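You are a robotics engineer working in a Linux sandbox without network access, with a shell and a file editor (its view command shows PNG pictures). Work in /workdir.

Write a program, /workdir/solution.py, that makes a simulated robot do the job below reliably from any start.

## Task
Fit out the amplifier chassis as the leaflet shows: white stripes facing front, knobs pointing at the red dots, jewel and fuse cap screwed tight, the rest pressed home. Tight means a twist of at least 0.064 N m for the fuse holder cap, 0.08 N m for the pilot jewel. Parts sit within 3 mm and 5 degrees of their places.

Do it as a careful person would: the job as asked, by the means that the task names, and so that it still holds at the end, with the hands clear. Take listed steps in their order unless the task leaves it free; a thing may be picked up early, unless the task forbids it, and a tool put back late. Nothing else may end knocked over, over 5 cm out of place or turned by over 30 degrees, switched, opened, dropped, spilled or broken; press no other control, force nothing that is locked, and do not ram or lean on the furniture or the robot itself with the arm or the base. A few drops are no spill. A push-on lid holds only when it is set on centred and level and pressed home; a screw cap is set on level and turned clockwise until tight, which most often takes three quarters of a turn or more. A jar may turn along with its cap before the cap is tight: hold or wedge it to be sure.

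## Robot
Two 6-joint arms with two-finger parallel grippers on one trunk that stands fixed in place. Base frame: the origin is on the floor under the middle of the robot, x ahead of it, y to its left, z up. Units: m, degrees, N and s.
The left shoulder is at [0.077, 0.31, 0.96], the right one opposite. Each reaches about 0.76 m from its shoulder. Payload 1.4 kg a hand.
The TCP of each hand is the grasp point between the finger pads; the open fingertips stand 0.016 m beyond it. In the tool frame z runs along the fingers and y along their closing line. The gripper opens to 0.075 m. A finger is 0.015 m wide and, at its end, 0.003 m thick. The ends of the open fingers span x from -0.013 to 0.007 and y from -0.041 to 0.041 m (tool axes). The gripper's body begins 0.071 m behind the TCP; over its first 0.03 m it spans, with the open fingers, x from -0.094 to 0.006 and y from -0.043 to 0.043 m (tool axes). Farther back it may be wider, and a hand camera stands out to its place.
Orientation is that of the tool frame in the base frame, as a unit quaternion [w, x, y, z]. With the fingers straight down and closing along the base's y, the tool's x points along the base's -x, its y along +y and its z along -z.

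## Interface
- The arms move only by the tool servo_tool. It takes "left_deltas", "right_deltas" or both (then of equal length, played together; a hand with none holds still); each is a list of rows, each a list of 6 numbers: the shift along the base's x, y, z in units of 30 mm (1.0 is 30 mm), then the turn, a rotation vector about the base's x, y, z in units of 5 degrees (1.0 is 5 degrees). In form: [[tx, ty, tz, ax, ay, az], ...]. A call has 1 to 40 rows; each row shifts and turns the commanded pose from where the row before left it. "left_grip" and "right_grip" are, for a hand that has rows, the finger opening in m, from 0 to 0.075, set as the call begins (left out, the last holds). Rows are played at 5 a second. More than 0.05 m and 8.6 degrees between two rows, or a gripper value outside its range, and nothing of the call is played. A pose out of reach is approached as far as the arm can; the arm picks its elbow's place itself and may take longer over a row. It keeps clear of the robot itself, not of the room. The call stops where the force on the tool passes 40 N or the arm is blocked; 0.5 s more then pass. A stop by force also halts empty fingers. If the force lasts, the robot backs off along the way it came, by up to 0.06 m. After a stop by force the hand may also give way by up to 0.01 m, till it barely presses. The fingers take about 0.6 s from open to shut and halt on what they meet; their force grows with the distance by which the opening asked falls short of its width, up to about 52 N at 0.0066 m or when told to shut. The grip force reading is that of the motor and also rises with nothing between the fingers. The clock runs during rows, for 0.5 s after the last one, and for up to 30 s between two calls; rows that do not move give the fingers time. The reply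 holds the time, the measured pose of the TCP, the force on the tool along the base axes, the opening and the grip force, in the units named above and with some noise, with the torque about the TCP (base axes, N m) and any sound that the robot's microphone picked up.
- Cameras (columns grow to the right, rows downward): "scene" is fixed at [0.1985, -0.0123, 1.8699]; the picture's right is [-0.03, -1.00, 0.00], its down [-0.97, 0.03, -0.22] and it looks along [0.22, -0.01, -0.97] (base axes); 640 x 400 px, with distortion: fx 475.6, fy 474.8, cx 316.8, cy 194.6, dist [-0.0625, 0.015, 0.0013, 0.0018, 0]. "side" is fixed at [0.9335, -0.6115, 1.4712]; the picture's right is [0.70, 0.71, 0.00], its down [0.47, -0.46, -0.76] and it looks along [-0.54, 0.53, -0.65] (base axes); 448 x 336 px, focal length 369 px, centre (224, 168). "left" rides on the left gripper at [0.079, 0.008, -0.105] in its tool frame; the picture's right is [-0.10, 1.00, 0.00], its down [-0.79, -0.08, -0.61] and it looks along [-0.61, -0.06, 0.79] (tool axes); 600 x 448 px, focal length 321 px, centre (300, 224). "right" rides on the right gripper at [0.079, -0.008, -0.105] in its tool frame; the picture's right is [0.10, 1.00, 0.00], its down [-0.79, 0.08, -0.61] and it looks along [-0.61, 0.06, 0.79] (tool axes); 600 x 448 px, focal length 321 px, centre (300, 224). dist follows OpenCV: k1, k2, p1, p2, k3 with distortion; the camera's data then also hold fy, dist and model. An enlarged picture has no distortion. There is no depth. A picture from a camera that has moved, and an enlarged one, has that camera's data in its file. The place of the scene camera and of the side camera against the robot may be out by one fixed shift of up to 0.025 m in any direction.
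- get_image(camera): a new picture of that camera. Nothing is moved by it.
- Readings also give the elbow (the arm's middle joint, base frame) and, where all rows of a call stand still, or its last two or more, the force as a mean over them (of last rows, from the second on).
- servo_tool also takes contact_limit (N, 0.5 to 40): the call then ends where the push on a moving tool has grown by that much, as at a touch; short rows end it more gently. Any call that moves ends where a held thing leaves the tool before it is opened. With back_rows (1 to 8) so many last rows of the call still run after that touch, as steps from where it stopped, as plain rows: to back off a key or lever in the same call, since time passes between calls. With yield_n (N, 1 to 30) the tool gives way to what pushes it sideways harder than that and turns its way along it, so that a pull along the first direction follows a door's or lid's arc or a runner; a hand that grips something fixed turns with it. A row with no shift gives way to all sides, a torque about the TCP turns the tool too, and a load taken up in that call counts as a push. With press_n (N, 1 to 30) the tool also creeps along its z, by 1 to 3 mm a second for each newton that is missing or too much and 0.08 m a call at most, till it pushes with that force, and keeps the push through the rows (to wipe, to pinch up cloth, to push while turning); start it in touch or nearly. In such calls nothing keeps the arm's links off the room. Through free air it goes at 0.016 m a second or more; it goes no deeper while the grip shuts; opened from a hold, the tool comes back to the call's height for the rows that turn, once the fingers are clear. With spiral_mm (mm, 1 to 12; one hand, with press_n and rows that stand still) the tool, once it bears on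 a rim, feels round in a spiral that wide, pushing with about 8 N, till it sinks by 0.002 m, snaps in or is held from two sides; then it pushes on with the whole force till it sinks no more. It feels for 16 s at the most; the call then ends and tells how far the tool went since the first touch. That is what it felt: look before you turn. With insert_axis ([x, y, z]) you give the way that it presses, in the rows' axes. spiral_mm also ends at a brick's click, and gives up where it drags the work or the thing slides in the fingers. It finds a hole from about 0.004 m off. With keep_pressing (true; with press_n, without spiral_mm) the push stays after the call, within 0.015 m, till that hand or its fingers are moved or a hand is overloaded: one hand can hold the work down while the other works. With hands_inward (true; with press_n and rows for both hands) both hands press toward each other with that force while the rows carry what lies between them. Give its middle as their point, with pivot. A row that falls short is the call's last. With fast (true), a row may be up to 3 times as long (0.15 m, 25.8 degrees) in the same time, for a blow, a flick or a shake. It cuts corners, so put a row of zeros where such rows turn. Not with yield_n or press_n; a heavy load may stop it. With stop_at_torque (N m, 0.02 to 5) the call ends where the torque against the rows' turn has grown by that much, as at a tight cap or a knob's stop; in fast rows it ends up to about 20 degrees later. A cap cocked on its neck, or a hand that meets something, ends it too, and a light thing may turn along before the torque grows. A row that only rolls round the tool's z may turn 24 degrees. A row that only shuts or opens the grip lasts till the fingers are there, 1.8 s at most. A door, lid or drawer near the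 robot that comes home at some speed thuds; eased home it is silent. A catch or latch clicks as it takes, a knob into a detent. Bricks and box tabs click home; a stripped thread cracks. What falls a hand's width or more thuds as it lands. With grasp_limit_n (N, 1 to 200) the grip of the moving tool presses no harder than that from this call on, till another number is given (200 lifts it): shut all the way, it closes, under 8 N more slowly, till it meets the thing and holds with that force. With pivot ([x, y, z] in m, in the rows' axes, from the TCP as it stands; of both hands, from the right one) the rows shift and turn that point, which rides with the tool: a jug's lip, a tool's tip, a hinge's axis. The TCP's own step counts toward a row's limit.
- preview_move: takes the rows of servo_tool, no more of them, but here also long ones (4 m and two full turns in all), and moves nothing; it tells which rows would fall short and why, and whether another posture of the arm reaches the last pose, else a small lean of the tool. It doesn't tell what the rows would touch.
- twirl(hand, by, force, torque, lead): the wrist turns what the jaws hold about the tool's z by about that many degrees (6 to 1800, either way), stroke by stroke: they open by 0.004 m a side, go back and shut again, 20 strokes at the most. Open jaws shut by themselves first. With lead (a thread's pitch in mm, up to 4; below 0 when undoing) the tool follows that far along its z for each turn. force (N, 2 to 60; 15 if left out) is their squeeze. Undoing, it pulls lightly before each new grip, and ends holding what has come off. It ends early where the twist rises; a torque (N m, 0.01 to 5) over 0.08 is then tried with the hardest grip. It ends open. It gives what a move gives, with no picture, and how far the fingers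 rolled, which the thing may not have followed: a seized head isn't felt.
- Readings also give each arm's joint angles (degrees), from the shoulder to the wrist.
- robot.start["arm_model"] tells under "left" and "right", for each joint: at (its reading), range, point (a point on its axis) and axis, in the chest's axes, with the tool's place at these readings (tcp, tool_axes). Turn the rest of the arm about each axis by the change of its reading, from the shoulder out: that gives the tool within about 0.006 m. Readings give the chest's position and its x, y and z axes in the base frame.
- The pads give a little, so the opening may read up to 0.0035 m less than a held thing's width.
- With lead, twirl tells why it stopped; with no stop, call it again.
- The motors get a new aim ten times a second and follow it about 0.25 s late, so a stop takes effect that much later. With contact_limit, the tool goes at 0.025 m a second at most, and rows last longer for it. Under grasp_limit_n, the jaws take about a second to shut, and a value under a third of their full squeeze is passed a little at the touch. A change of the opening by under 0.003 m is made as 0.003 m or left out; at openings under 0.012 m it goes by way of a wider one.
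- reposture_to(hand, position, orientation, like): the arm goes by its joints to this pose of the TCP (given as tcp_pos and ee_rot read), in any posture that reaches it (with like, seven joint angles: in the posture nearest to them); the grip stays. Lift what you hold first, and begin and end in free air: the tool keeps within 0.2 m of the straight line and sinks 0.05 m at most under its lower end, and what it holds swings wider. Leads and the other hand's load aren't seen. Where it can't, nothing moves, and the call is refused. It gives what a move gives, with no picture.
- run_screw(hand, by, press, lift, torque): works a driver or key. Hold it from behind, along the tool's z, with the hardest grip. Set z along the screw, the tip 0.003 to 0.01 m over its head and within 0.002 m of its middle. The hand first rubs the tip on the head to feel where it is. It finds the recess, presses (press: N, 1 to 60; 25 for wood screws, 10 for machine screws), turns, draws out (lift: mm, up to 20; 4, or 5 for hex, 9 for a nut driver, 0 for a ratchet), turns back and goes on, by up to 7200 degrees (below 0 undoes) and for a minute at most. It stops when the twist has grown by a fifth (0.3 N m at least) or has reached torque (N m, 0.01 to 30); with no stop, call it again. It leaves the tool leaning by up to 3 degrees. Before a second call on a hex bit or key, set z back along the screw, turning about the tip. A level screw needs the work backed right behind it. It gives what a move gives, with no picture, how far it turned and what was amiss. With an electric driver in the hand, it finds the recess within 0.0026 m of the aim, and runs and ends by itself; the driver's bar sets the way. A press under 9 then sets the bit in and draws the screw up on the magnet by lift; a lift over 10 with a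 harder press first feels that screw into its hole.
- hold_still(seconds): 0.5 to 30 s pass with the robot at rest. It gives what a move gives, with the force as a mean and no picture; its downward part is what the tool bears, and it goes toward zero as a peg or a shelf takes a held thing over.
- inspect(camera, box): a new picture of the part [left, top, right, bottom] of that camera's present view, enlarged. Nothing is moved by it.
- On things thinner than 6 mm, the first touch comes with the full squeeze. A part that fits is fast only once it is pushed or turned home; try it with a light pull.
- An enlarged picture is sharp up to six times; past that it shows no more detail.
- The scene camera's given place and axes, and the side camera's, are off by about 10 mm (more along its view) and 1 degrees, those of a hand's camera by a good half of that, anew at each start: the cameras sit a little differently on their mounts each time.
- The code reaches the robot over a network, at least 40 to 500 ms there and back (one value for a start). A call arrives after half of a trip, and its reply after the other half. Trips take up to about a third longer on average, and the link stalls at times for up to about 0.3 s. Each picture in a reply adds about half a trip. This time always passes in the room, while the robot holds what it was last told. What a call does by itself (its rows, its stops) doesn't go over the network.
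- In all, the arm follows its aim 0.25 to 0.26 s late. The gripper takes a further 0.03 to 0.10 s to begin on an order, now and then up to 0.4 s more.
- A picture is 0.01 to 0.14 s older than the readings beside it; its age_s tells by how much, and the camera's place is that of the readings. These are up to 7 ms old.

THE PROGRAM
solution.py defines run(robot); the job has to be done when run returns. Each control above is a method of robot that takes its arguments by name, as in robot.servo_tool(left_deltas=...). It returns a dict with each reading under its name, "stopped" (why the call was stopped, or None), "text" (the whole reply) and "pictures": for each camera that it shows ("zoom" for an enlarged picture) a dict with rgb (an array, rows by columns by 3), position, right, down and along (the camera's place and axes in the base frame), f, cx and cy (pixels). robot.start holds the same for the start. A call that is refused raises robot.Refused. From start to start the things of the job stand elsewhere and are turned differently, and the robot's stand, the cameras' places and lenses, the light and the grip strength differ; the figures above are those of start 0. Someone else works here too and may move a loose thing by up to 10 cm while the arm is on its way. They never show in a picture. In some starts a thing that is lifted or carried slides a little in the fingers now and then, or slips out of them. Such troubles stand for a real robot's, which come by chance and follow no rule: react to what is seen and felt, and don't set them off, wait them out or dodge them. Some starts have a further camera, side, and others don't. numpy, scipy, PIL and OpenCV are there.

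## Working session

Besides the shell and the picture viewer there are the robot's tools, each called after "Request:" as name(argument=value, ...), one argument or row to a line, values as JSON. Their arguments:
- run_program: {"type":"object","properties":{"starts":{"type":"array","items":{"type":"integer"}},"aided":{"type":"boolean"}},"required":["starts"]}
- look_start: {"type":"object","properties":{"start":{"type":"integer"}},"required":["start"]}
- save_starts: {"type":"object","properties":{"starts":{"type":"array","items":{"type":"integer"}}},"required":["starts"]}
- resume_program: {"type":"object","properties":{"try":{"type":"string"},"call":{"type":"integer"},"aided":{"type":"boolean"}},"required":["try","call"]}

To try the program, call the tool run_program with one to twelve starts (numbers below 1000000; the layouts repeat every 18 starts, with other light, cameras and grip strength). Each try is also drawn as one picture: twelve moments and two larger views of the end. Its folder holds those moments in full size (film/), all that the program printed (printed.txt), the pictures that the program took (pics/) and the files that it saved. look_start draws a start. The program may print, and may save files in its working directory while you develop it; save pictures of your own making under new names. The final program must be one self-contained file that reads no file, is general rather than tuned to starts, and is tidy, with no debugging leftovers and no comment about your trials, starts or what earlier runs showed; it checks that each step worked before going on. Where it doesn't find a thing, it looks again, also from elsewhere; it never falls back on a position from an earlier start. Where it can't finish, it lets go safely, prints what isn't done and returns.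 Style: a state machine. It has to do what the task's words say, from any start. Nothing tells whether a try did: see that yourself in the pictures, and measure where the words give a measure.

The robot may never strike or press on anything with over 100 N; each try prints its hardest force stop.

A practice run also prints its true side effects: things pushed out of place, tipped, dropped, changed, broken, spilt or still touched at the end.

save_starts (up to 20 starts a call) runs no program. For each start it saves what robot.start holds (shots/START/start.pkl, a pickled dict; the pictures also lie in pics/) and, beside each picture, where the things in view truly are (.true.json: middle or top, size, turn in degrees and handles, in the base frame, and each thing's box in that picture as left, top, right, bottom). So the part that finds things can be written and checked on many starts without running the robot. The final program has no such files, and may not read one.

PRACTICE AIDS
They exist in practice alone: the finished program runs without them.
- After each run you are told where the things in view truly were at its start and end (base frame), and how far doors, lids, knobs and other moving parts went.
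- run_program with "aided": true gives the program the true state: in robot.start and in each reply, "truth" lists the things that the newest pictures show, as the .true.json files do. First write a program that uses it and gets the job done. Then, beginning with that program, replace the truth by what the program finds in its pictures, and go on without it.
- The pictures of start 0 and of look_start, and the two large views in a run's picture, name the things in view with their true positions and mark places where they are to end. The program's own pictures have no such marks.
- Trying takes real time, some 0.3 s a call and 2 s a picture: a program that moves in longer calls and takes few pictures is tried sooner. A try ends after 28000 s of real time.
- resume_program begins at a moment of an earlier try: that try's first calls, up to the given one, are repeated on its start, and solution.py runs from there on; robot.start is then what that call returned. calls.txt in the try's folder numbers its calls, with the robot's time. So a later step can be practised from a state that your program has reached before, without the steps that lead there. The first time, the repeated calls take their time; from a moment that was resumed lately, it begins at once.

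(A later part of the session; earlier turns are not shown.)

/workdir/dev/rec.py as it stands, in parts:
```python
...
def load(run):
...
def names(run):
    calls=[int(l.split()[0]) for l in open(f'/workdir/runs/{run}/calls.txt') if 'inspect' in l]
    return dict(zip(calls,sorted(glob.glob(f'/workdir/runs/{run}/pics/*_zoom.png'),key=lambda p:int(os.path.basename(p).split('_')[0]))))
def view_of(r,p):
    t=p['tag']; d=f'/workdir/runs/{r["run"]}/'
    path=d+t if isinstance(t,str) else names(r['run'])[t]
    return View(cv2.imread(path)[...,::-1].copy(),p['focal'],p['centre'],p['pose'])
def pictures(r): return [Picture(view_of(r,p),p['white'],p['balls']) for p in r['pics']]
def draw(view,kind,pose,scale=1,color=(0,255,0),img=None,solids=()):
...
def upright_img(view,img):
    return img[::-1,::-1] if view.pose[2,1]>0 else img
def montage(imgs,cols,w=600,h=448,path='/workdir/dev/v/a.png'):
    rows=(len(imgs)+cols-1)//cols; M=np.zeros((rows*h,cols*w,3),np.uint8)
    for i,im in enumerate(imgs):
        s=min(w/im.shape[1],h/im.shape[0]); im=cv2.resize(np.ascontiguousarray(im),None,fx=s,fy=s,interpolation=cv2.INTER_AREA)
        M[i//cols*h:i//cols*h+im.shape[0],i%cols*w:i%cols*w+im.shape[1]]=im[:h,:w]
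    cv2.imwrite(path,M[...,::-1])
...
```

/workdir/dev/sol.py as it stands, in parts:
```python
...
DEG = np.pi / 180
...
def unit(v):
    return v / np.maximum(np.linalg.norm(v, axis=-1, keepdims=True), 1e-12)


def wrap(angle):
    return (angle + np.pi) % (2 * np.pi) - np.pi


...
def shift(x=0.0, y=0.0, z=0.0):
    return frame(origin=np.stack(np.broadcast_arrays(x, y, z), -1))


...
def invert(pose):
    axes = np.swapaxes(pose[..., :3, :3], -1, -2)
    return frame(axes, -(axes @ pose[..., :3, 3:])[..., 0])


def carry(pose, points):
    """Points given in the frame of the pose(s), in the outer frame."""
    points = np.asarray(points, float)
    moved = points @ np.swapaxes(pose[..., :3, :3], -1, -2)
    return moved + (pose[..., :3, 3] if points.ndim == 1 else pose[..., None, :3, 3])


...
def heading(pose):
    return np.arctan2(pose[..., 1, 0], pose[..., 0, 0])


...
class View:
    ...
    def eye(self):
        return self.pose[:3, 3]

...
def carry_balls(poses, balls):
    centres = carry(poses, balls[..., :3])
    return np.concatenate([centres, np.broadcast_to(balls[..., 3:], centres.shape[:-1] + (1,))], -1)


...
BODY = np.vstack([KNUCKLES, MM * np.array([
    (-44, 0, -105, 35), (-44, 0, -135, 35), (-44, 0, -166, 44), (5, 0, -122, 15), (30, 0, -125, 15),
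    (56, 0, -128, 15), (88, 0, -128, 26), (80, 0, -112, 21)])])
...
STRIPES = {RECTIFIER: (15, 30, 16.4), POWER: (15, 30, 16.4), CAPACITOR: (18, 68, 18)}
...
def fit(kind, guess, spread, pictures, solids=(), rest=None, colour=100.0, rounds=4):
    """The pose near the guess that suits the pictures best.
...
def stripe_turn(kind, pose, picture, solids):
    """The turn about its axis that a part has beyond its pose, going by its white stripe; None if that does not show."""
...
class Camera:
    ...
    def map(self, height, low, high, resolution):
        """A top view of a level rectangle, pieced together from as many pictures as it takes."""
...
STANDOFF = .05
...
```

```bash
cd /workdir/runs; grep -n '>>>' 038_start128/trace.txt | tail -5 | cut -c1-100; n=$(grep -n '>>>' 038_start128/trace.txt | tail -3 | head -1 | cut -d: -f1); sed -n "$n,\$p" 038_start128/trace.txt | grep -v "approach\|drift\|look_around\|== choose\|bearings" | cut -c1-190 | head -120
```

```text
645:   >>> # 745 ['heard: snap']
679:   >>> # 785 ['heard: snap']
795:   >>> # 920 ['heard: snap']
985:   >>> # 1178 ['heard: snap']
1021:   >>> # 1219 ['heard: snap']
   >>> # 920 ['heard: snap']
    pressed z -2.2
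== inspect can capacitor #922 t=1353
  seated can capacitor [-16.  125.8  43.6] ax [-0.1   0.02  0.99] e0.30 c0.69 s1.00 moved [-4.   0.8  1.3] 6d ERR [-1.  -0.2  1.6] tilt 6/4 yaw -88.0
  stripe 1.06 at 1.2
  angle 3.0
== fasten can capacitor #925 t=1354
  stroke -3 of -3 left slant 28 [-0.  0. 37.]
  grip 33.8 of 34.8 off [-2.2  1.  -4.1 -0.   0.5 -0.1]
    twist left -0.7
    twist left -0.3
  shove 16 lean [0. 0.] give [-0.   6.2  3.8  7.4 -0.1 -0. ] room 21
    pressed z -2.2
  shove 21 lean [0. 0.] give [-0.   8.1  5.   9.7 -0.1 -0. ] room 22
    pressed z -1.6
  shove 26 lean [0.05 0.  ] give [ 0.2 10.   5.9 10.2  0.4  0.1] room 22
    pressed z -2.1
  shove 31 lean [ 0.05 -0.05] give [-0.4 11.8  6.9 11.2 -1.1 -0.3] room 23
    pressed z -3.1
  shove 36 lean [ 0.05 -0.05] give [-0.4 13.7  8.  13.  -1.3 -0.4] room 23
    pressed z -2.5
  shove 41 lean [ 0.05 -0.05] give [-0.5 15.6  9.1 14.8 -1.4 -0.4] room 24
    stopped stopped in row 7 (left hand): the arm was blocked; the commanded pose is now the measured one
    pull rise 0.8
== inspect can capacitor #946 t=1384
  seated can capacitor [-15.5 125.5  43.4] ax [-0.09  0.01  1.  ] e0.29 c0.49 s1.00 moved [-3.5  0.5  0.9] 5d ERR [-1.5  0.5  1.4] tilt 5/4 yaw -91.0
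  stripe 1.12 at -3.2
  angle -0.5
== fasten can capacitor #949 t=1386
  stroke 1 of 1 left slant 28 [-0.  0. 37.]
  grip 34.1 of 34.8 off [-0.1  0.3 -1.6 -0.1  0.3 -0.2]
  shove 16 lean [0. 0.] give [-0.   6.2  3.8  7.6 -0.  -0.1] room 21
    pressed z 1.0
  shove 21 lean [0. 0.] give [-0.   8.2  5.  10.  -0.1 -0.1] room 21
    pressed z 1.3
  shove 26 lean [0.05 0.  ] give [ 0.2 10.   5.9 10.6  0.5  0.1] room 22
    pressed z -0.1
  shove 31 lean [ 0.05 -0.05] give [-0.4 11.9  6.9 11.7 -1.  -0.4] room 22
    pressed z 0.1
  shove 36 lean [ 0.05 -0.05] give [-0.4 13.8  8.  13.5 -1.1 -0.4] room 23
    pressed z -0.9
  shove 41 lean [ 0.05 -0.05] give [-0.5 15.7  9.2 15.4 -1.3 -0.5] room 24
    stopped stopped in row 7 (left hand): the arm was blocked; the commanded pose is now the measured one
    pull rise 1.6
== inspect can capacitor #968 t=1414
  seated can capacitor [-12.9 124.8  42.4] ax [-0.03 -0.01  1.  ] e0.28 c0.55 s1.00 moved [-0.9 -0.2  0.1] 2d ERR [-0.9 -0.2  1.4] tilt 2/0 yaw -92.0
  stripe 1.23 at -1.8
  angle -1.3
== tick_off can capacitor #971 t=1416
== survey pilot jewel #971 t=1416
  refit pilot jewel [-196.2 -360.7  -30. ] ax [ 0.68  0.73 -0.01] e0.40 c0.80 s0.97 moved [-0.4  0.6  0. ] 1d ERR [ 0.8  1.3 -0. ] tilt 90/95 yaw 117.0
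  seen pilot jewel [-196.2 -360.8  -30.2] ax [ 0.68  0.73 -0.  ] e0.39 c0.82 s0.96 moved [ 0.  -0.1 -0.2] 0d ERR [ 0.8  1.2 -0.2] tilt 90/95 yaw 117.0
plan pilot jewel [-196. -361.  -30.] right slant 56 tool [-5.  0. 14.] roll -0.00 start 0.77 total 1.49 direct
== pick pilot jewel #981 t=1422
  refit pilot jewel [-197.  -361.6  -30.3] ax [ 0.69  0.72 -0.09] e0.34 c0.84 s1.00 moved [-0.7 -0.9 -0.3] 5d ERR [ 0.   0.4 -0.3] tilt 95/95 yaw 117.0
  seen pilot jewel [-197.2 -361.7  -30.5] ax [ 0.69  0.72 -0.1 ] e0.44 c0.82 s1.00 moved [-0.2 -0.1 -0.2] 1d ERR [-0.2  0.3 -0.5] tilt 96/95 yaw 117.0
  grip 22.3 of 23.6 off [ 3.2 -0.3  0.6  0.1 -1.2  0.3]
== seat pilot jewel #991 t=1439
  held pilot jewel [-62.2  71.6  43.4] ax [0.03 0.03 1.  ] e0.39 c0.05 s0.98 moved [-0.1 -0.  -1.7] 2d ERR [-0.2 -0.4  0.4] tilt 2/1 yaw -153.0
    rubbed [0. 0.] [-2.   0.1 -3. ]
  felt [-2.   0.1  7. ]
  held pilot jewel [-63.   76.1  22.3] ax [0.04 0.03 1.  ] e0.45 c0.00 s0.99 moved [ 0.2  1.1 -0.1] 2d ERR [-1.   1.1 -0.7] tilt 3/0 yaw -153.0
== screw pilot jewel #1005 t=1462
  stroke -120 of -1120 right slant 35 [-2. -3. 16.]
  grip 23.6 of 23.6 off [-0.8  0.5 -2.6 -0.2  0.1  0.2]
    screwed 120 M [-0.02, -0.16, 0.22] [ 3.8 -2.5 -2.6]
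    screwed 240 M [-0.04, -0.14, 0.07] [ 1.  -0.8  0.5]
    screwed 360 M [0.03, -0.11, 0.09] [ 1.  -0.6  0.5]
    screwed 480 M [0.07, -0.09, 0.16] [ 1.8 -0.9 -1. ]
    screwed 600 M [-0.13, -0.05, 0.07] [ 1.4 -1.2 -0.7]
    screwed 720 M [-0.06, -0.06, 0.1] [ 1.5 -1.5  0.3]
    screwed 840 M [-0.07, -0.02, 0.09] [ 2.7 -1.6 -1.5]
    screwed 960 M [-0.17, -0.01, 0.08] [ 1.7 -1.4 -1.2]
    screwed 1080 M [0.14, 0.03, 0.48] [ 3.1 -1.4 -0.9]
    screwed 1121 M [-0.03, 0.24, 0.48] [ 1.   2.  -0.4]
    stopped at -1 stopped in row 2 (right hand): the torque grew by the amount asked; the commanded pose is now the measured one
    screwed 1121 M [0.05, -0.08, -0.05] [-0.9  1.5  0.4]
== inspect pilot jewel #1058 t=1580
  seated pilot jewel [-61.9  74.8  19.4] ax [ 0.01 -0.01  1.  ] e0.37 c0.35 s1.00 moved [ 0.1 -0.2 -1.6] 1d ERR [ 0.1 -0.2 -0.6] tilt 1/0 yaw -151.0
  angle 0.0
== tick_off pilot jewel #1061 t=1584
== survey fuse holder cap #1061 t=1584
  gone pointer knob e0.01 c0.31 s1.00
  search pointer knob [ -75.9 -312.6  -33. ] ax [0. 0. 1.] e0.11 c0.60 s1.00 ERR [ 2.1 -0.6 -7. ] tilt 0/90 yaw -76.0
  refit fuse holder cap [-187.8 -262.3  -32. ] ax [0. 0. 1.] e0.32 c0.91 s1.00 moved [-0.5 -0.3  0. ] 0d ERR [0.2 0.7 0. ] tilt 0/0 yaw -94.0
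  seen fuse holder cap [-187.8 -262.4  -32. ] ax [0.   0.01 1.  ] e0.32 c0.91 s1.00 moved [-0.  -0.1 -0. ] 0d ERR [ 0.2  0.6 -0. ] tilt 0/0 yaw -94.0
plan fuse holder cap [-188. -262.  -32.] right slant 35 tool [-3.  0. 19.] roll 0.00 start 0.37 total 0.87 direct
== pick fuse holder cap #1071 t=1591
  refit fuse holder cap [-187.5 -262.1  -32. ] ax [0. 0. 1.] e0.44 c0.93 s1.00 moved [0.3 0.2 0. ] 0d ERR [0.5 0.9 0. ] tilt 0/0 yaw -94.0
  seen fuse holder cap [-187.1 -261.4  -32.4] ax [-0.01  0.01  1.  ] e0.66 c0.99 s1.00 moved [ 0.4  0.7 -0.4] 0d ERR [ 0.9  1.6 -0.4] tilt 0/0 yaw -94.0
  grip 18.3 of 19.0 off [-0.1 -0.  -0.8 -0.1  0.2  0.2]
== seat fuse holder cap #1079 t=1609
  held fuse holder cap [-66.3 147.5  44.7] ax [0.   0.01 1.  ] e0.40 c0.75 s0.88 moved [-1.1 -0.1  1. ] 1d ERR [-0.3  0.5 -0.3] tilt 1/0 yaw -113.0
    rubbed [0. 0.] [-1.   0.5 -3.2]
  felt [-1.   0.5  6.8]
  held fuse holder cap [-68.7 151.2  16.7] ax [ 0.01 -0.01  1.  ] e0.37 c0.91 s0.90 moved [-0.3  0.9  0.1] 1d ERR [-0.7  1.2 -0.3] tilt 1/0 yaw -116.0
== screw fuse holder cap #1093 t=1631
  stroke -165 of -1120 left slant 35 [-1. -3. 19.]
  grip 18.3 of 19.0 off [-0.3  1.2 -0.9  0.2  0.4  0.1]
    screwed 165 M [-0.01, -0.01, 0.09] [-1.3  1.1 -2. ]
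    screwed 330 M [-0.2, -0.24, 0.05] [-1.2  0.2  0.2]
    screwed 495 M [0.09, -0.01, 0.05] [-1.4 -0.7  0.3]
    screwed 660 M [0.01, 0.05, 0.03] [-2.1 -1.5  0.3]
    screwed 825 M [0.1, 0.21, -0.04] [-1.4 -1.3  1.1]
    screwed 990 M [-0.06, -0.13, 0.06] [-1.2  0.1  0.8]
    screwed 1121 M [0.09, -0.05, 0.39] [ 0.2 -1.8  1.1]
    stopped at -4 stopped in row 3 (left hand): the torque grew by the amount asked; the commanded pose is now the measured one
    screwed 1121 M [-0.05, -0.06, -0.03] [0.7 2.6 0.2]
== inspect fuse holder cap #1135 t=1737
  seated fuse holder cap [-67.9 150.4  13.7] ax [0.02 0.01 1.  ] e0.57 c0.75 s1.00 moved [ 0.1  0.4 -1.3] 1d ERR [ 0.1  0.4 -0.3] tilt 1/0 yaw -110.0
  angle 0.0
== tick_off fuse holder cap #1138 t=1739
== survey pointer knob #1138 t=1739
  refit pointer knob [ -66.5 -249.9  -33. ] ax [0. 0. 1.] e0.30 c0.95 s1.00 moved [-0.7 -0.2  0. ] 1d ERR [-2.5  0.1  0. ] tilt 0/0 yaw -94.0
  seen pointer knob [ -66.5 -249.9  -33.2] ax [-0.02  0.    1.  ] e0.31 c0.93 s1.00 moved [ 0.  -0.  -0.2] 1d ERR [-2.5  0.1 -0.2] tilt 1/0 yaw -94.0
  refit pointer knob [ -74.3 -369.8  -33. ] ax [0. 0. 1.] e0.25 c0.96 s1.00 moved [-0.6  0.1  0. ] 0d ERR [-2.3  0.2  0. ] tilt 0/0 yaw -94.0
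  seen pointer knob [ -74.2 -369.8  -33.1] ax [-0.01  0.01  1.  ] e0.25 c0.96 s1.00 moved [ 0.  -0.  -0.1] 1d ERR [-2.2  0.2 -0.1] tilt 1/0 yaw -94.0
  refit pointer knob [ -77.1 -314.4  -32.3] ax [-0.25  0.94 -0.23] e0.17 c0.21 s1.00 moved [-1.2 -1.8  0.7] 148d ERR [ 0.9 -2.4 -6.3] tilt 103/90 yaw -76.0
  seen pointer knob [ -77.1 -314.4  -32.3] ax [-0.25  0.94 -0.22] e0.17 c0.21 s1.00 moved [-0. -0.  0.] 0d ERR [ 0.9 -2.4 -6.3] tilt 103/90 yaw -76.0
plan pointer knob [ -67. -250.  -33.] right slant 21 tool [-4.  0. 25.] roll 0.00 start 0.45 total 1.05 direct
```

```bash
cd /workdir/runs; n=$(grep -n '>>>' 038_start128/trace.txt | tail -1 | cut -d: -f1); sed -n "$n,\$p" 038_start128/trace.txt | grep -v "drift\|== choose\|bearings" | cut -c1-200 | head -150
```

```text
   >>> # 1219 ['heard: snap']
    pressed z 3.4
== inspect pointer knob #1221 t=1855
  seated pointer knob [-62.  -74.1  12.6] ax [0. 0. 1.] e0.43 c0.59 s1.00 moved [-0.  -0.1 -0.4] 1d ERR [-2.  -0.1  0.6] tilt 0/0 yaw -91.0
  angle -1.4
== tick_off pointer knob #1224 t=1857
== survey pointer knob #1224 t=1857
plan pointer knob [ -77. -314.  -32.] right slant 100 tool [ 2. 10.  7.] roll -0.00 start 1.38 total 10.84 via [-175. -150.  -49.] [-0.8  0.5 -0.3]
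== pick pointer knob #1235 t=1870
  refit pointer knob [ -77.  -312.2  -33. ] ax [0. 0. 1.] e0.05 c0.49 s1.00 moved [ 0.1  2.1 -0.7] 167d ERR [ 1.  -0.2 -7. ] tilt 0/90 yaw -76.0
  seen pointer knob [ -76.7 -313.2  -32.3] ax [-0.01 -0.    1.  ] e0.09 c0.57 s1.00 moved [ 0.3 -0.9  0.7] 1d ERR [ 1.3 -1.2 -6.3] tilt 1/90 yaw -76.0
plan pointer knob [ -77. -312.  -33.] right slant 14 tool [-2.  0. 26.] roll 0.00 start 0.46 total 0.99 direct
== pick pointer knob #1237 t=1880
  refit pointer knob [ -74.9 -310.5  -33. ] ax [0. 0. 1.] e0.07 c0.42 s1.00 moved [2.1 1.7 0. ] 14d ERR [ 3.1  1.5 -7. ] tilt 0/90 yaw -76.0
  seen pointer knob [ -74.9 -310.6  -33.1] ax [ 0.02 -0.02  1.  ] e0.14 c0.58 s1.00 moved [ 0.1 -0.1 -0.1] 1d ERR [ 3.1  1.4 -7.1] tilt 1/90 yaw -76.0
plan pointer knob [ -75. -311.  -33.] right slant 14 tool [-2.  0. 26.] roll 0.00 start 0.46 total 0.99 direct
== pick pointer knob #1239 t=1885
  refit pointer knob [ -73.  -308.2  -32.6] ax [ 0.23 -0.93 -0.27] e0.14 c0.55 s1.00 moved [1.9 2.3 0.4] 174d ERR [ 5.   3.8 -6.6] tilt 106/90 yaw -76.0
  seen pointer knob [ -72.7 -308.1  -32.1] ax [ 0.24 -0.93 -0.27] e0.29 c0.52 s1.00 moved [0.3 0.1 0.5] 1d ERR [ 5.3  3.9 -6.1] tilt 106/90 yaw -76.0
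plan pointer knob [ -73. -308.  -33.] right slant 100 tool [  2. -10.   7.] roll 0.01 start 1.54 total 9.25 via [-175.  100.  -49.] [-0.8 -0.5 -0.3]
== pick pointer knob #1241 t=1888
  refit pointer knob [ -72.5 -308.3  -32.4] ax [ 0.22 -0.94 -0.25] e0.15 c0.34 s1.00 moved [ 0.6 -0.1  0.1] 2d ERR [ 5.5  3.7 -6.4] tilt 104/90 yaw -76.0
  seen pointer knob [ -69.2 -309.6  -32.7] ax [ 0.23 -0.94 -0.27] e0.12 c0.00 s1.00 moved [ 3.3 -1.3 -0.3] 2d ERR [ 8.8  2.4 -6.7] tilt 106/90 yaw -76.0
== survey pointer knob #1243 t=1897
  search pointer knob [116.1 398.8 -48.7] ax [-0.95 -0.06 -0.29] e0.18 c0.35 s0.99 ERR [176.1 410.8 -60.7] tilt 107/0 yaw -91.0
  refit pointer knob [116.9 397.8 -48. ] ax [-0.92 -0.   -0.4 ] e0.24 c0.44 s1.00 moved [ 0.8 -1.   0.7] 7d ERR [176.9 409.8 -60. ] tilt 114/0 yaw -91.0
  seen pointer knob [116.9 397.8 -48. ] ax [-0.92 -0.   -0.4 ] e0.24 c0.44 s1.00 moved [ 0.  0. -0.] 0d ERR [176.9 409.8 -60. ] tilt 114/0 yaw -91.0
plan pointer knob [117. 398. -48.] left slant 70 tool [ 2.  9. 12.] roll -0.01 start 2.32 total 12.25 via [-175.    0.  -49.] [-0.8  0.5 -0.3]
== pick pointer knob #1253 t=1906
  refit pointer knob [116.5 398.1 -48.7] ax [-0.96 -0.03 -0.29] e0.13 c0.14 s1.00 moved [-0.3  0.3 -0.7] 7d ERR [176.5 410.1 -60.7] tilt 107/0 yaw -91.0
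  seen pointer knob [117.1 399.7 -48.9] ax [-0.96 -0.   -0.29] e0.07 c-0.06 s0.99 moved [ 0.5  1.5 -0.2] 2d ERR [177.1 411.7 -60.9] tilt 107/0 yaw -91.0
== survey pointer knob #1255 t=1920
  search pointer knob [ 76.  398.  -48.4] ax [-0.97 -0.04 -0.23] e0.17 c0.34 s0.97 ERR [136.  410.  -60.4] tilt 103/0 yaw -91.0
  refit pointer knob [ 77.  397.9 -48.2] ax [-0.93 -0.01 -0.37] e0.22 c0.45 s1.00 moved [ 1.1 -0.2  0.2] 8d ERR [137.  409.9 -60.2] tilt 112/0 yaw -91.0
  seen pointer knob [ 77.1 397.9 -48.3] ax [-0.93 -0.01 -0.37] e0.23 c0.47 s0.99 moved [ 0.1  0.1 -0.2] 1d ERR [137.1 409.9 -60.3] tilt 112/0 yaw -91.0
plan pointer knob [ 77. 398. -48.] left slant 80 tool [ 2. 10. 11.] roll 0.01 start 2.21 total 11.98 via [-175.    0.  -49.] [-0.8  0.5 -0.3]
== pick pointer knob #1265 t=1926
  refit pointer knob [ 71.3 399.2 -47.9] ax [-0.91  0.   -0.41] e0.10 c0.15 s1.00 moved [-5.8  1.4  0.3] 3d ERR [131.3 411.2 -59.9] tilt 114/0 yaw -91.0
  seen pointer knob [ 70.8 399.3 -47.6] ax [-0.92  0.   -0.4 ] e0.12 c0.12 s1.00 moved [-0.5  0.   0.3] 1d ERR [130.8 411.3 -59.6] tilt 114/0 yaw -91.0
== survey pointer knob #1267 t=1941
  search pointer knob [ -73.6 -309.3  -33. ] ax [0. 0. 1.] e0.08 c0.52 s1.00 ERR [ 4.4  2.7 -7. ] tilt 0/90 yaw -76.0
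  refit pointer knob [ -76.8 -312.2  -33. ] ax [0. 0. 1.] e0.08 c0.57 s1.00 moved [-3.2 -2.9  0. ] 6d ERR [ 1.2 -0.2 -7. ] tilt 0/90 yaw -76.0
  seen pointer knob [ -76.7 -312.3  -33.1] ax [-0.01  0.01  1.  ] e0.09 c0.51 s1.00 moved [ 0.  -0.1 -0.1] 1d ERR [ 1.3 -0.3 -7.1] tilt 1/90 yaw -76.0
plan pointer knob [ -77. -312.  -33.] right slant 7 tool [ 2. -1. 21.] roll 0.00 start 1.01 total 2.02 direct
== pick pointer knob #1277 t=1948
  refit pointer knob [ -75.  -313.4  -32. ] ax [-0.24  0.89 -0.4 ] e0.16 c0.31 s1.00 moved [ 1.7 -1.2  1. ] 116d ERR [ 3.  -1.4 -6. ] tilt 114/90 yaw -76.0
  seen pointer knob [ -75.1 -313.4  -31.7] ax [-0.23  0.89 -0.4 ] e0.22 c0.43 s1.00 moved [-0.1  0.1  0.3] 0d ERR [ 2.9 -1.4 -5.7] tilt 114/90 yaw -76.0
plan pointer knob [ -75. -313.  -32.] right slant 100 tool [ 2. 10.  7.] roll 0.00 start 1.43 total 10.89 via [-175. -150.  -49.] [-0.8  0.5 -0.3]
== pick pointer knob #1279 t=1957
  refit pointer knob [ -76.1 -315.7  -31.2] ax [-0.96 -0.28  0.03] e0.17 c0.60 s1.00 moved [-1.1 -2.2  0.8] 94d ERR [ 1.9 -3.7 -5.2] tilt 88/90 yaw -76.0
  seen pointer knob [ -76.2 -315.7  -30.6] ax [-0.96 -0.28  0.02] e0.29 c0.87 s1.00 moved [-0.1 -0.   0.6] 1d ERR [ 1.8 -3.7 -4.6] tilt 89/90 yaw -76.0
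plan pointer knob [ -76. -316.  -31.] right slant 42 tool [ 2.  7. 22.] roll 0.02 start 1.59 total 4.96 direct
== pick pointer knob #1281 t=1965
  refit pointer knob [ -76.6 -314.2  -31.3] ax [-0.96 -0.28  0.02] e0.15 c0.45 s1.00 moved [-0.5  1.4 -0.1] 1d ERR [ 1.4 -2.2 -5.3] tilt 89/90 yaw -76.0
  seen pointer knob [ -76.  -312.1  -28.4] ax [-0.95 -0.31  0.01] e0.17 c0.45 s1.00 moved [0.6 2.1 3. ] 2d ERR [ 2.  -0.1 -2.4] tilt 90/90 yaw -76.0
    approach 36 off [-2.2 -1.6 -0.3 -0.1  0.1 -0.2]
    approach 23 off [-0.2  0.4  0.7 -0.  -0.1  0.2]
    approach 11 off [-0.1  0.3  0.5 -0.1 -0.1  0.2]
    approach 0 off [ 0.3  0.2  1.5  0.3  0.2 -0.1]
  grip 13.3 of 33.0 off [ 2.1 -0.3  2.   0.3  0.  -0.1]
!! Trouble the fingers missed the part #1288 
== recover pointer knob #1288 t=1982
== survey pointer knob #1290 t=1984
  gone pointer knob e0.05 c0.12 s1.00
  search pointer knob [ -73.  -315.4  -33. ] ax [0. 0. 1.] e0.11 c0.53 s1.00 ERR [ 1.  -0.4 -7. ] tilt 0/90 yaw -64.0
  refit pointer knob [ -73.  -315.8  -33. ] ax [0. 0. 1.] e0.09 c0.52 s1.00 moved [-0.1 -0.4  0. ] 16d ERR [ 1.  -0.8 -7. ] tilt 0/90 yaw -64.0
  seen pointer knob [ -73.  -315.8  -33. ] ax [-0.   -0.02  1.  ] e0.10 c0.50 s1.00 moved [ 0.  0. -0.] 1d ERR [ 1.  -0.8 -7. ] tilt 1/90 yaw -64.0
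plan pointer knob [ -73. -316.  -33.] right slant 14 tool [-2.  0. 26.] roll 0.00 start 0.48 total 1.01 direct
== pick pointer knob #1300 t=1989
  refit pointer knob [ -73.  -315.8  -33. ] ax [0. 0. 1.] e0.05 c-0.17 s1.00 moved [0. 0. 0.] 0d ERR [ -5.  -61.8   1. ] tilt 0/108 yaw 77.0
  seen pointer knob [ -72.8 -315.6  -32.9] ax [-0. -0.  1.] e0.00 c-0.93 s1.00 moved [0.2 0.1 0.1] 0d ERR [ -4.8 -61.6   1.1] tilt 0/108 yaw 77.0
== survey pointer knob #1302 t=1999
  search pointer knob [ -66.3 -251.9  -33. ] ax [0. 0. 1.] e0.11 c0.86 s1.00 ERR [1.7 2.1 1. ] tilt 0/108 yaw 77.0
  refit pointer knob [ -69.  -248.3  -33. ] ax [0. 0. 1.] e0.12 c0.77 s1.00 moved [-2.7  3.6  0. ] 3d ERR [-1.   5.7  1. ] tilt 0/108 yaw 77.0
  seen pointer knob [ -69.1 -248.4  -33.1] ax [0.02 0.01 1.  ] e0.13 c0.78 s1.00 moved [-0.1 -0.1 -0.1] 1d ERR [-1.1  5.6  0.9] tilt 1/108 yaw 77.0
plan pointer knob [ -69. -248.  -33.] right slant 14 tool [-2.  0. 26.] roll 0.00 start 0.46 total 1.00 direct
== pick pointer knob #1312 t=2006
  refit pointer knob [ -72.3 -254.3  -33. ] ax [0. 0. 1.] e0.09 c0.66 s1.00 moved [-3.3 -6.   0. ] 8d ERR [-4.3 -0.3  1. ] tilt 0/108 yaw 77.0
  seen pointer knob [ -73.2 -253.1  -34.1] ax [-0.03  0.    1.  ] e0.14 c0.67 s1.00 moved [-0.9  1.2 -1.1] 2d ERR [-5.2  0.9 -0.1] tilt 1/108 yaw 77.0
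plan pointer knob [ -72. -254.  -33.] right slant 14 tool [-2.  0. 26.] roll 0.00 start 0.46 total 0.99 direct
== pick pointer knob #1314 t=2016
  refit pointer knob [ -72.1 -254.7  -33. ] ax [0. 0. 1.] e0.10 c0.59 s1.00 moved [ 0.2 -0.4  0. ] 2d ERR [-4.1 -0.7  1. ] tilt 0/108 yaw 77.0
  seen pointer knob [ -72.4 -254.6  -32.5] ax [ 0.01 -0.01  1.  ] e0.11 c0.48 s1.00 moved [-0.4  0.2  0.5] 1d ERR [-4.4 -0.6  1.5] tilt 1/108 yaw 77.0
    approach 36 off [ 1.4  0.8  3.5 -0.  -0.4 -0.1]
    approach 23 off [-1.  -0.2 -0.4 -0.1  0.1  0.3]
    approach 11 off [-1.  -0.8 -1.8 -0.1  0.4 -0. ]
    approach 0 off [-0.6  1.3  0.4 -0.  -0.1 -0. ]
  grip 18.0 of 14.0 off [ 1.3  0.2  1.2  0.  -0.4 -0.1]
!! Trouble the fingers missed the part #1322 
== recover pointer knob #1322 t=2027
== survey pointer knob #1324 t=2029
  gone pointer knob e-0.04 c0.80 s1.00
  search pointer knob [ -70.7 -255.   -32.7] ax [-0.69 -0.66 -0.29] e0.35 c0.85 s1.00 ERR [-2.7  2.   1.3] tilt 107/108 yaw 85.0
  refit pointer knob [ -70.9 -254.5  -32.5] ax [-0.7  -0.64 -0.32] e0.30 c0.87 s1.00 moved [-0.2  0.5  0.2] 2d ERR [-2.9  2.5  1.5] tilt 109/108 yaw 85.0
  seen pointer knob [ -70.9 -254.4  -32.7] ax [-0.7  -0.64 -0.32] e0.30 c0.81 s1.00 moved [ 0.   0.  -0.2] 0d ERR [-2.9  2.6  1.3] tilt 109/108 yaw 85.0
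plan pointer knob [ -71. -254.  -32.] right slant 100 tool [ 2. 10.  7.] roll 0.00 start 1.45 total 10.91 via [-175. -150.  -49.] [-0.8  0.5 -0.3]
== pick pointer knob #1334 t=2034
  refit pointer knob [ -70.3 -256.1  -32.4] ax [-0.71 -0.65 -0.25] e0.16 c0.81 s1.00 moved [ 0.6 -1.6  0. ] 4d ERR [-2.3  0.9  1.6] tilt 104/108 yaw 85.0
  seen pointer knob [ -70.4 -257.7  -32.4] ax [-0.71 -0.65 -0.28] e0.19 c0.93 s1.00 moved [-0.  -1.6  0.1] 2d ERR [-2.4 -0.7  1.6] tilt 106/108 yaw 85.0
    approach 36 off [-0.6 -1.4  2.   0.4 -0.1 -0.2]
    approach 23 off [ 0.8  0.9 -0.2 -0.3 -0.3  0.1]
    approach 11 off [-0.  -0.1 -0.2 -0.3 -0.3  0.1]
    approach 0 off [-0.6 -0.5 -0.8 -0.2  0.5  0. ]
  grip 32.5 of 33.0 off [-0.   0.7 -0.8 -0.2  0.2  0.3]
== put_down pointer knob #1342 t=2058
    approach 20 off [ 0.8 -0.   1.3  0.3 -0.3  0.1]
    approach 11 off [ 0.5 -0.9  0.2 -0.1 -0.1 -0.2]
    approach 4 off [-0.4  0.1  0.6 -0.2  0.  -0.3]
    approach 0 off [-0.   0.3  0.2 -0.2  0.   0.1]
    approach -2 off [ 0.   0.3  2.2 -0.2  0.   0.1]
== survey pointer knob #1350 t=2068
  gone pointer knob e0.04 c0.60 s1.00
  search pointer knob [-173.3 -151.4  -48.5] ax [-0.84  0.45 -0.32] e0.37 c0.72 s1.00 ERR [0.7 2.6 1.5] tilt 108/108 yaw 12.0
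  refit pointer knob [-173.4 -151.6  -48.4] ax [-0.83  0.44 -0.33] e0.35 c0.76 s1.00 moved [-0.1 -0.2  0.1] 1d ERR [0.6 2.4 1.6] tilt 109/108 yaw 12.0
  seen pointer knob [-173.4 -151.6  -48.6] ax [-0.83  0.45 -0.33] e0.35 c0.77 s1.00 moved [ 0.1  0.1 -0.1] 1d ERR [0.6 2.4 1.4] tilt 109/108 yaw 12.0
plan pointer knob [-173. -152.  -48.] right slant 42 tool [ 2.  7. 16.] roll -0.00 start 2.50 total 5.89 direct
== pick pointer knob #1360 t=2073
  refit pointer knob [-174.3 -151.4  -48.3] ax [-0.87  0.44 -0.22] e0.18 c0.41 s1.00 moved [-0.8  0.3  0.2] 7d ERR [-0.3  2.6  1.7] tilt 103/108 yaw 12.0
  seen pointer knob [-173.4 -151.8  -48.3] ax [-0.87  0.44 -0.22] e0.12 c-0.00 s1.00 moved [ 0.8 -0.5 -0. ] 1d ERR [0.6 2.2 1.7] tilt 102/108 yaw 12.0
== survey pointer knob #1362 t=2087
  search pointer knob none
== look_around pointer knob #1371 t=2094
  search pointer knob none
== look_around pointer knob #1373 t=2104
  search pointer knob none
== look_around pointer knob #1377 t=2116
  search pointer knob none
== look_around pointer knob #1381 t=2129
  search pointer knob none
== look_around pointer knob #1385 t=2140
  search pointer knob none
== look_around pointer knob #1389 t=2153
  search pointer knob none
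== look_around pointer knob #1393 t=2164
  search pointer knob none
== look_around pointer knob #1397 t=2179
  search pointer knob none
== look_around pointer knob #1401 t=2192
  search pointer knob none
== look_around pointer knob #1405 t=2201
  search pointer knob [ 72.7 397.7 -48.3] ax [-0.94 -0.04 -0.34] e0.16 c0.33 s0.99 ERR [132.7 409.7 -60.3] tilt 110/0 yaw -91.0
  refit pointer knob [ 72.6 398.4 -47.1] ax [-0.82 -0.01 -0.57] e0.30 c0.43 s1.00 moved [-0.2  0.7  1.2] 15d ERR [132.6 410.4 -59.1] tilt 125/0 yaw -91.0
  seen pointer knob [ 72.5 398.4 -47.1] ax [-0.82 -0.01 -0.57] e0.30 c0.42 s1.00 moved [-0.1 -0.  -0. ] 1d ERR [132.5 410.4 -59.1] tilt 124/0 yaw -91.0
== drag pointer knob #1410 t=2210
  refit pointer knob [ 71.4 398.2 -48. ] ax [-0.99 -0.   -0.15] e0.15 c0.22 s1.00 moved [-1.1 -0.2 -0.9] 26d ERR [131.4 410.2 -60. ] tilt 99/0 yaw -91.0
  seen pointer knob [ 71.4 398.  -48.1] ax [-0.99 -0.01 -0.16] e0.25 c0.19 s1.00 moved [-0.1 -0.3 -0.1] 1d ERR [131.4 410.  -60.1] tilt 99/0 yaw -91.0
plan pointer knob [ 71. 398. -48.] left slant 56 tool [ 2. 11. 22.] roll -0.01 start 3.35 total 14.27 via [-175. -150.  -49.] [-0.8  0.5 -0.3]
== pick pointer knob #1412 t=2219
  refit pointer knob [ 76.2 398.  -48.3] ax [-0.98 -0.   -0.22] e0.17 c0.34 s0.99 moved [ 4.7 -0.2 -0.3] 4d ERR [136.2 410.  -60.3] tilt 103/0 yaw -91.0
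  seen pointer knob [ 76.5 398.4 -48.5] ax [-0.97  0.   -0.23] e0.12 c0.26 s0.93 moved [ 0.3  0.4 -0.2] 0d ERR [136.5 410.4 -60.5] tilt 103/0 yaw -91.0
```

```bash
cd /workdir/dev; python3 - <<'E'
from rec import *
R=load('038_start128'); imgs=[]
for r in R:
    if r['name']=='seen' and r['kind']=='pointer knob' and r['n'] in (1149,1150,1237,1241,1243,1255,1281,1283,1314,1336,1362,1360):
        p=r['pics'][0]; v=view_of(r,p); im=draw(v,r['K'],r['match']['pose']); im=np.ascontiguousarray(upright_img(v,im)); cv2.putText(im,f"{r['n']} e{r['match']['edges']:.2f} c{r['match']['colours']:.2f}",(5,20),0,.7,(255,255,0),2); imgs.append(im)
montage(imgs,4,480,360)
E
```

```text
(no output)
```

View /workdir/dev/v/a.png

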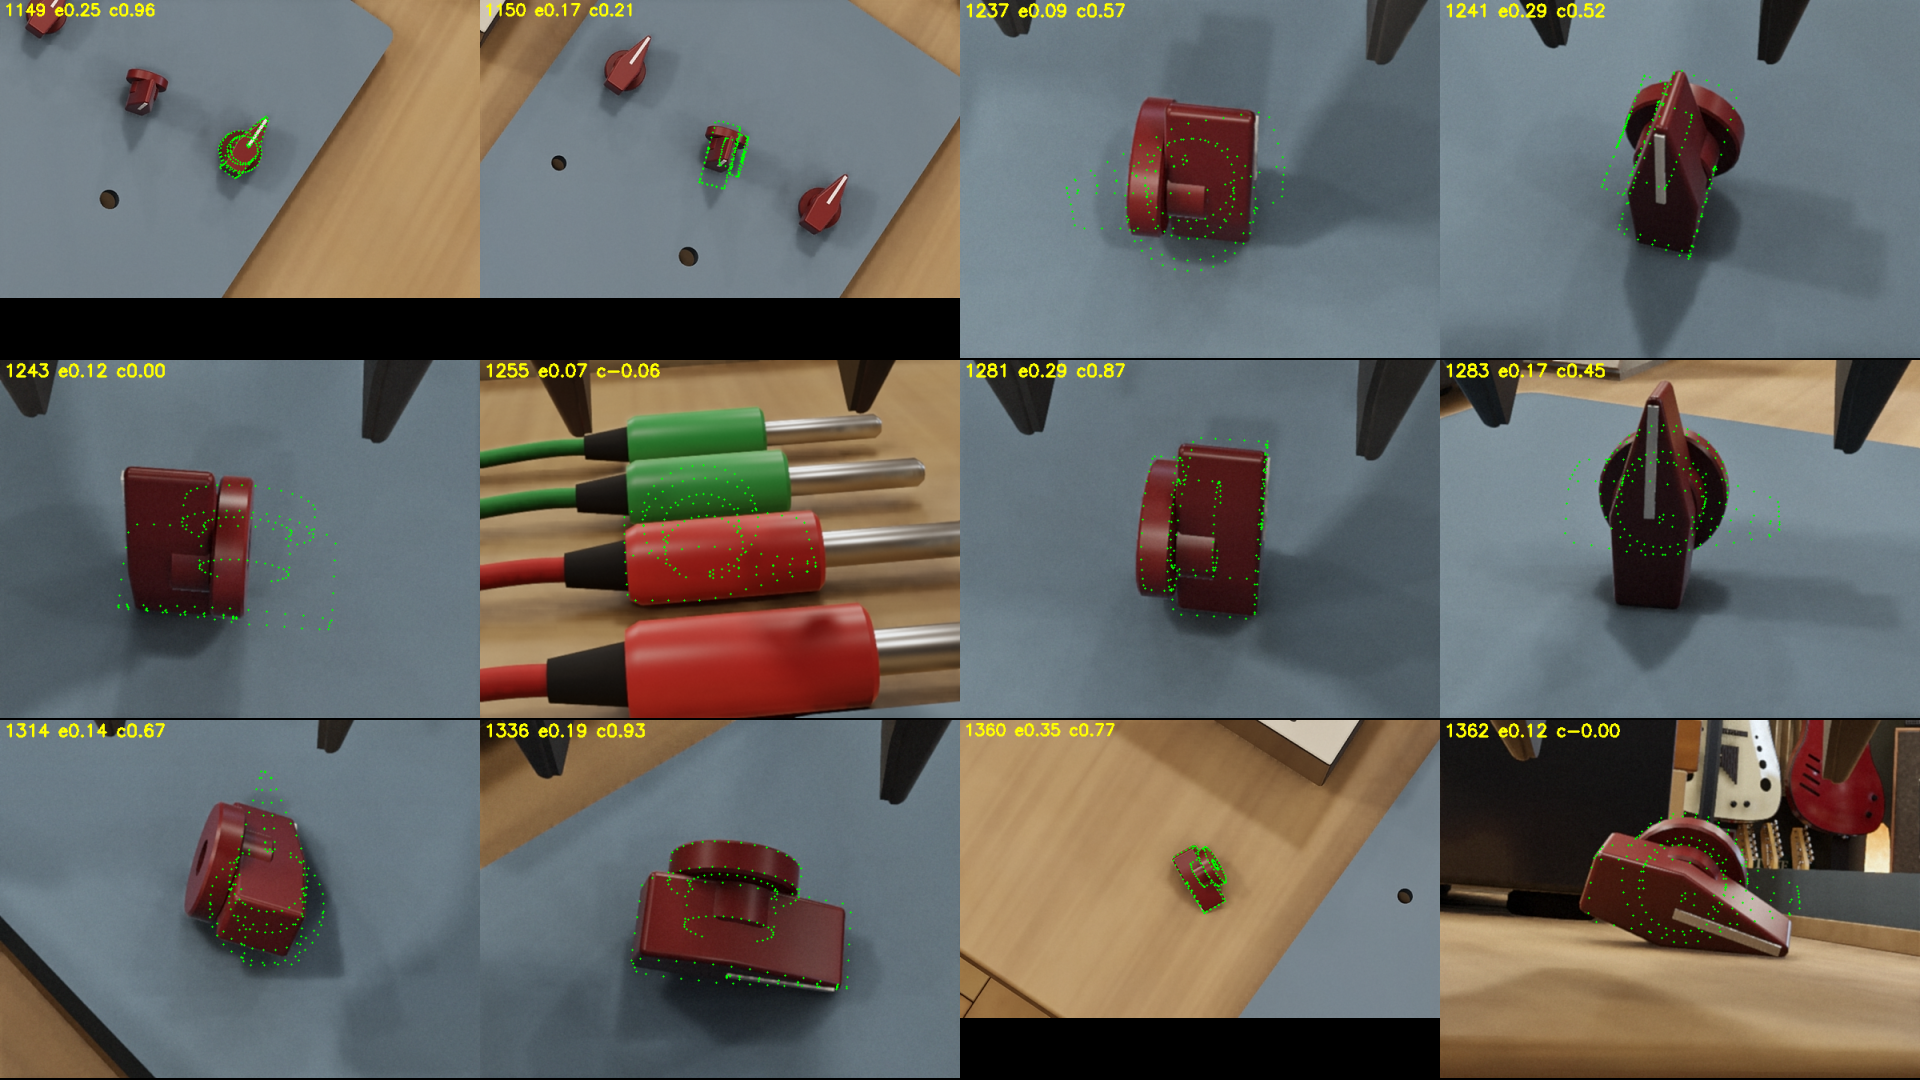

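```bash
cd /workdir/dev; python3 - <<'E'
from rec import *
R=load('038_start128'); last=None
for r in R:
    if r['n']<1100:
        ks=[((t['p']*1e3).round().tolist(),t['tilt'],t['yaw']) for t in r['truths'] if t['name']=='pointer knob' and abs(t['p'][1]+.311)<.02]
        if ks and (ks!=last or r['n']>960): print(r['n'],r['name'],r['kind'],ks); last=ks
E
grep -n "" ../runs/038_start128/calls.txt | sed -n 978,996p | cut -c1-200; ls ../runs/038_start128/pics | tail -5;  ls ../runs/038_start128/film
```

```text
57 search can capacitor [([-68.0, -310.0, -33.0], 0, -94.0)]
971 seated can capacitor [([-68.0, -310.0, -33.0], 0, -94.0)]
981 refit pilot jewel [([-68.0, -310.0, -33.0], 0, -94.0)]
981 seen pilot jewel [([-68.0, -310.0, -33.0], 0, -94.0)]
983 refit pilot jewel [([-68.0, -310.0, -33.0], 0, -94.0)]
983 seen pilot jewel [([-68.0, -310.0, -33.0], 0, -94.0)]
996 held pilot jewel [([-78.0, -312.0, -26.0], 90, -76.0)]
1003 held pilot jewel [([-78.0, -312.0, -26.0], 90, -76.0)]
1061 seated pilot jewel [([-78.0, -312.0, -26.0], 90, -76.0)]
1070 search pointer knob [([-78.0, -312.0, -26.0], 90, -76.0)]
1071 refit fuse holder cap [([-78.0, -312.0, -26.0], 90, -76.0)]
1071 seen fuse holder cap [([-78.0, -312.0, -26.0], 90, -76.0)]
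1073 refit fuse holder cap [([-78.0, -312.0, -26.0], 90, -76.0)]
1073 seen fuse holder cap [([-78.0, -312.0, -26.0], 90, -76.0)]
1084 held fuse holder cap [([-78.0, -312.0, -26.0], 90, -76.0)]
1091 held fuse holder cap [([-78.0, -312.0, -26.0], 90, -76.0)]
978:978 1423.2 s inspect
979:979 1423.4 s inspect
980:980 1423.7 s inspect
981:981 1424.9 s inspect
982:982 1429.8 s servo_tool
983:983 1430.0 s inspect
984:984 1431.5 s servo_tool
985:985 1432.6 s servo_tool
986:986 1433.7 s servo_tool
987:987 1434.7 s servo_tool
988:988 1435.5 s servo_tool
989:989 1436.4 s servo_tool
990:990 1437.7 s servo_tool
991:991 1438.9 s servo_tool
992:992 1442.6 s servo_tool
993:993 1446.8 s servo_tool
994:994 1446.9 s inspect
995:995 1447.2 s inspect
996:996 1447.5 s inspect
963_zoom.png
980_zoom.json
980_zoom.png
981_zoom.json
981_zoom.png
00_0s.png
01_62s.png
02_188s.png
03_295s.png
04_457s.png
05_697s.png
06_1058s.png
07_1302s.png
08_1604s.png
09_1979s.png
10_2704s.png
11_3012s.png
```

```bash
cd /workdir/dev; grep -A9 "== pick pilot jewel #981" ../runs/038_start128/trace.txt | cut -c1-150; python3 - <<'E'
from rec import *
R=load('038_start128')
r=[r for r in R if r['n']==983 and r['name']=='seen'][0]
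p=r['pics'][0]; print('camera pose\n',p['pose'])
b=p['balls']; print(len(b)); 
k=[t for t in r['truths'] if t['name']=='pointer knob']; print([(t['p']*1e3).round() for t in k])
import json
j=json.load(open(names('038_start128')[983].replace('.png','.json'))); print(j.keys())
ax=np.array(r['match']['pose'])[:3,2]
# tool from camera
right=np.array([0.10,1,0]);down=np.array([-.79,.08,-.61]);along=np.array([-.61,.06,.79])
M=np.eye(4); M[:3,:3]=np.array([unit(right),unit(down),unit(along)]).T; M[:3,3]=(.079,-.008,-.105)
T=p['pose']@np.linalg.inv(M); print(T)
T2=T@shift(z=STANDOFF)
B=carry_balls(T2,np.vstack([BODY])); print((B*1e3).round())
E
```

```text
== pick pilot jewel #981 t=1422
  refit pilot jewel [-197.  -361.6  -30.3] ax [ 0.69  0.72 -0.09] e0.34 c0.84 s1.00 moved [-0.7 -0.9 -0.3] 5d ERR [ 0.   0.4 -0.3] tilt 95/95 yaw 117.
  seen pilot jewel [-197.2 -361.7  -30.5] ax [ 0.69  0.72 -0.1 ] e0.44 c0.82 s1.00 moved [-0.2 -0.1 -0.2] 1d ERR [-0.2  0.3 -0.5] tilt 96/95 yaw 117.0
    approach 36 off [-0.6  0.6  2.8  0.5 -0.3  0.3]
    approach 23 off [ 2.6 -0.3  2.6 -0.1 -0.4  0.1]
    approach 11 off [-3.7  1.1  4.6 -0.3  1.9 -0.3]
    approach 0 off [ 3.2  3.1  2.5 -0.1 -0.3  0.2]
  grip 22.3 of 23.6 off [ 3.2 -0.3  0.6  0.1 -1.2  0.3]
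== seat pilot jewel #991 t=1439
  bearings left 26 [ 0.2 -0.  -0.1  0.  -0.   0. ]
camera pose
 [[-0.773  0.634 -0.004 -0.17 ]
 [ 0.632  0.771  0.082 -0.348]
 [ 0.055  0.061 -0.997  0.148]
 [ 0.     0.     0.     1.   ]]
136
[array([ -64., -250.,  -33.]), array([ -68., -310.,  -33.]), array([ -72., -370.,  -33.])]
dict_keys(['position', 'right', 'down', 'along', 'f', 'cx', 'cy', 'age_s'])
[[-0.573 -0.72  -0.393 -0.172]
 [-0.593  0.694 -0.406 -0.339]
 [ 0.561 -0.001 -0.828  0.017]
 [ 0.     0.     0.     1.   ]]
[[-139. -342.   31.   19.]
 [-158. -324.   31.   19.]
 [-176. -306.   31.   19.]
 [-125. -327.   17.   19.]
 [-143. -309.   17.   19.]
 [-162. -291.   17.   19.]
 [-110. -312.    3.   19.]
 [-129. -294.    3.   19.]
 [-148. -276.    3.   19.]
 [ -97. -298.  -11.   19.]
 [-115. -280.  -11.   19.]
 [-134. -262.  -11.   19.]
 [-125. -290.   38.   35.]
 [-113. -278.   63.   35.]
 [-101. -265.   88.   44.]
 [-146. -312.   79.   15.]
 [-160. -326.   96.   15.]
 [-173. -340.  113.   15.]
 [-192. -359.  131.   26.]
 [-193. -361.  113.   21.]]
```

```bash
cd /workdir/dev; export OMP_NUM_THREADS=1 OPENBLAS_NUM_THREADS=1; cat > st.py <<'E'
from rec import *
from multiprocessing import Pool
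cv2.setNumThreads(1)
def one(run):
    out=[]
    for r in load(run):
        k=r['K']
        if r['name'] in('held','seated') and k in STRIPES and r['truth'] and r['truth']['tilt']<5:
            try: P=pictures(r)[0]
            except Exception: continue
            m=fit(k,r['guess'],r['spread'],[P],r['solids'],colour=30,rounds=5).pose if r['name']=='held' else r['match']['pose']
            s=stripe_turn(k,m,P,r['solids'])
            true=wrap((r['truth']['yaw']+90)*DEG)
            e=carry(invert(m),P.view.eye); off=wrap(np.arctan2(*(P.view.eye-m[:3,3])[1::-1])-(true+np.pi))
            out.append((r['name'],k.name,off/DEG,None if s is None else wrap(heading(m)+s-true)/DEG,run,r['n']))
    return out
if __name__=='__main__':
    runs=[os.path.basename(p) for p in sorted(glob.glob('/workdir/runs/03[58]_*'))]
    O=[x for o in Pool(2).map(one,runs,1) for x in o]
    for name in('held','seated'):
        for lo,hi in((0,20),(20,40),(40,55),(55,70),(70,180)):
            S=[o for o in O if o[0]==name and lo<=abs(o[2])<hi]; E=np.array([o[3] for o in S if o[3] is not None])
            print(name,lo,hi,len(S),'found',len(E),(E.mean().round(1),E.std().round(1),np.abs(E).max().round(1)) if len(E) else '')
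    print([o for o in O if o[3] is not None and abs(o[3])>3])
E
python3 st.py | cut -c1-900
```

```text
held 0 20 62 found 62 (np.float64(0.1), np.float64(1.0), np.float64(3.8))
held 20 40 37 found 36 (np.float64(-0.3), np.float64(0.6), np.float64(1.4))
held 40 55 24 found 21 (np.float64(-12.2), np.float64(36.6), np.float64(126.9))
held 55 70 12 found 3 (np.float64(-0.1), np.float64(0.4), np.float64(0.6))
held 70 180 56 found 2 (np.float64(-113.7), np.float64(28.5), np.float64(142.2))
seated 0 20 221 found 221 (np.float64(0.2), np.float64(0.7), np.float64(3.0))
seated 20 40 50 found 49 (np.float64(0.4), np.float64(0.6), np.float64(1.8))
seated 40 55 17 found 17 (np.float64(0.2), np.float64(0.9), np.float64(1.9))
seated 55 70 11 found 1 (np.float64(1.8), np.float64(0.0), np.float64(1.8))
seated 70 180 75 found 0 
[('held', 'rectifier tube', np.float64(-48.1999002822805), np.float64(-122.94068835132286), '035_start118', 72), ('held', 'rectifier tube', np.float64(-54.32860213062731), np.float64(-126.89184953147303), '035_start118', 86), ('held', 'can capacitor', np.float64(-1.8574687679418995), np.float64(3.134757201102874), '035_start119', 861), ('held', 'can capacitor', np.float64(-0.8515343642739225), np.float64(3.788037324403313), '035_start119', 878), ('held', 'can capacitor', np.float64(8.772070733120303), np.float64(3.2309047478197157), '038_start127', 813), ('held', 'rectifier tube', np.float64(-152.7509500254622), np.float64(-85.14992317844731), '038_start128', 86), ('held', 'power tube', np.float64(50.5357968298186), np.float64(-5.893719338817506), '038_start128', 275), ('held', 'rectifier tube', np.float64(-72.41030922331944), np.float64(-142.16688757995163), '038_start133', 114)]
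```

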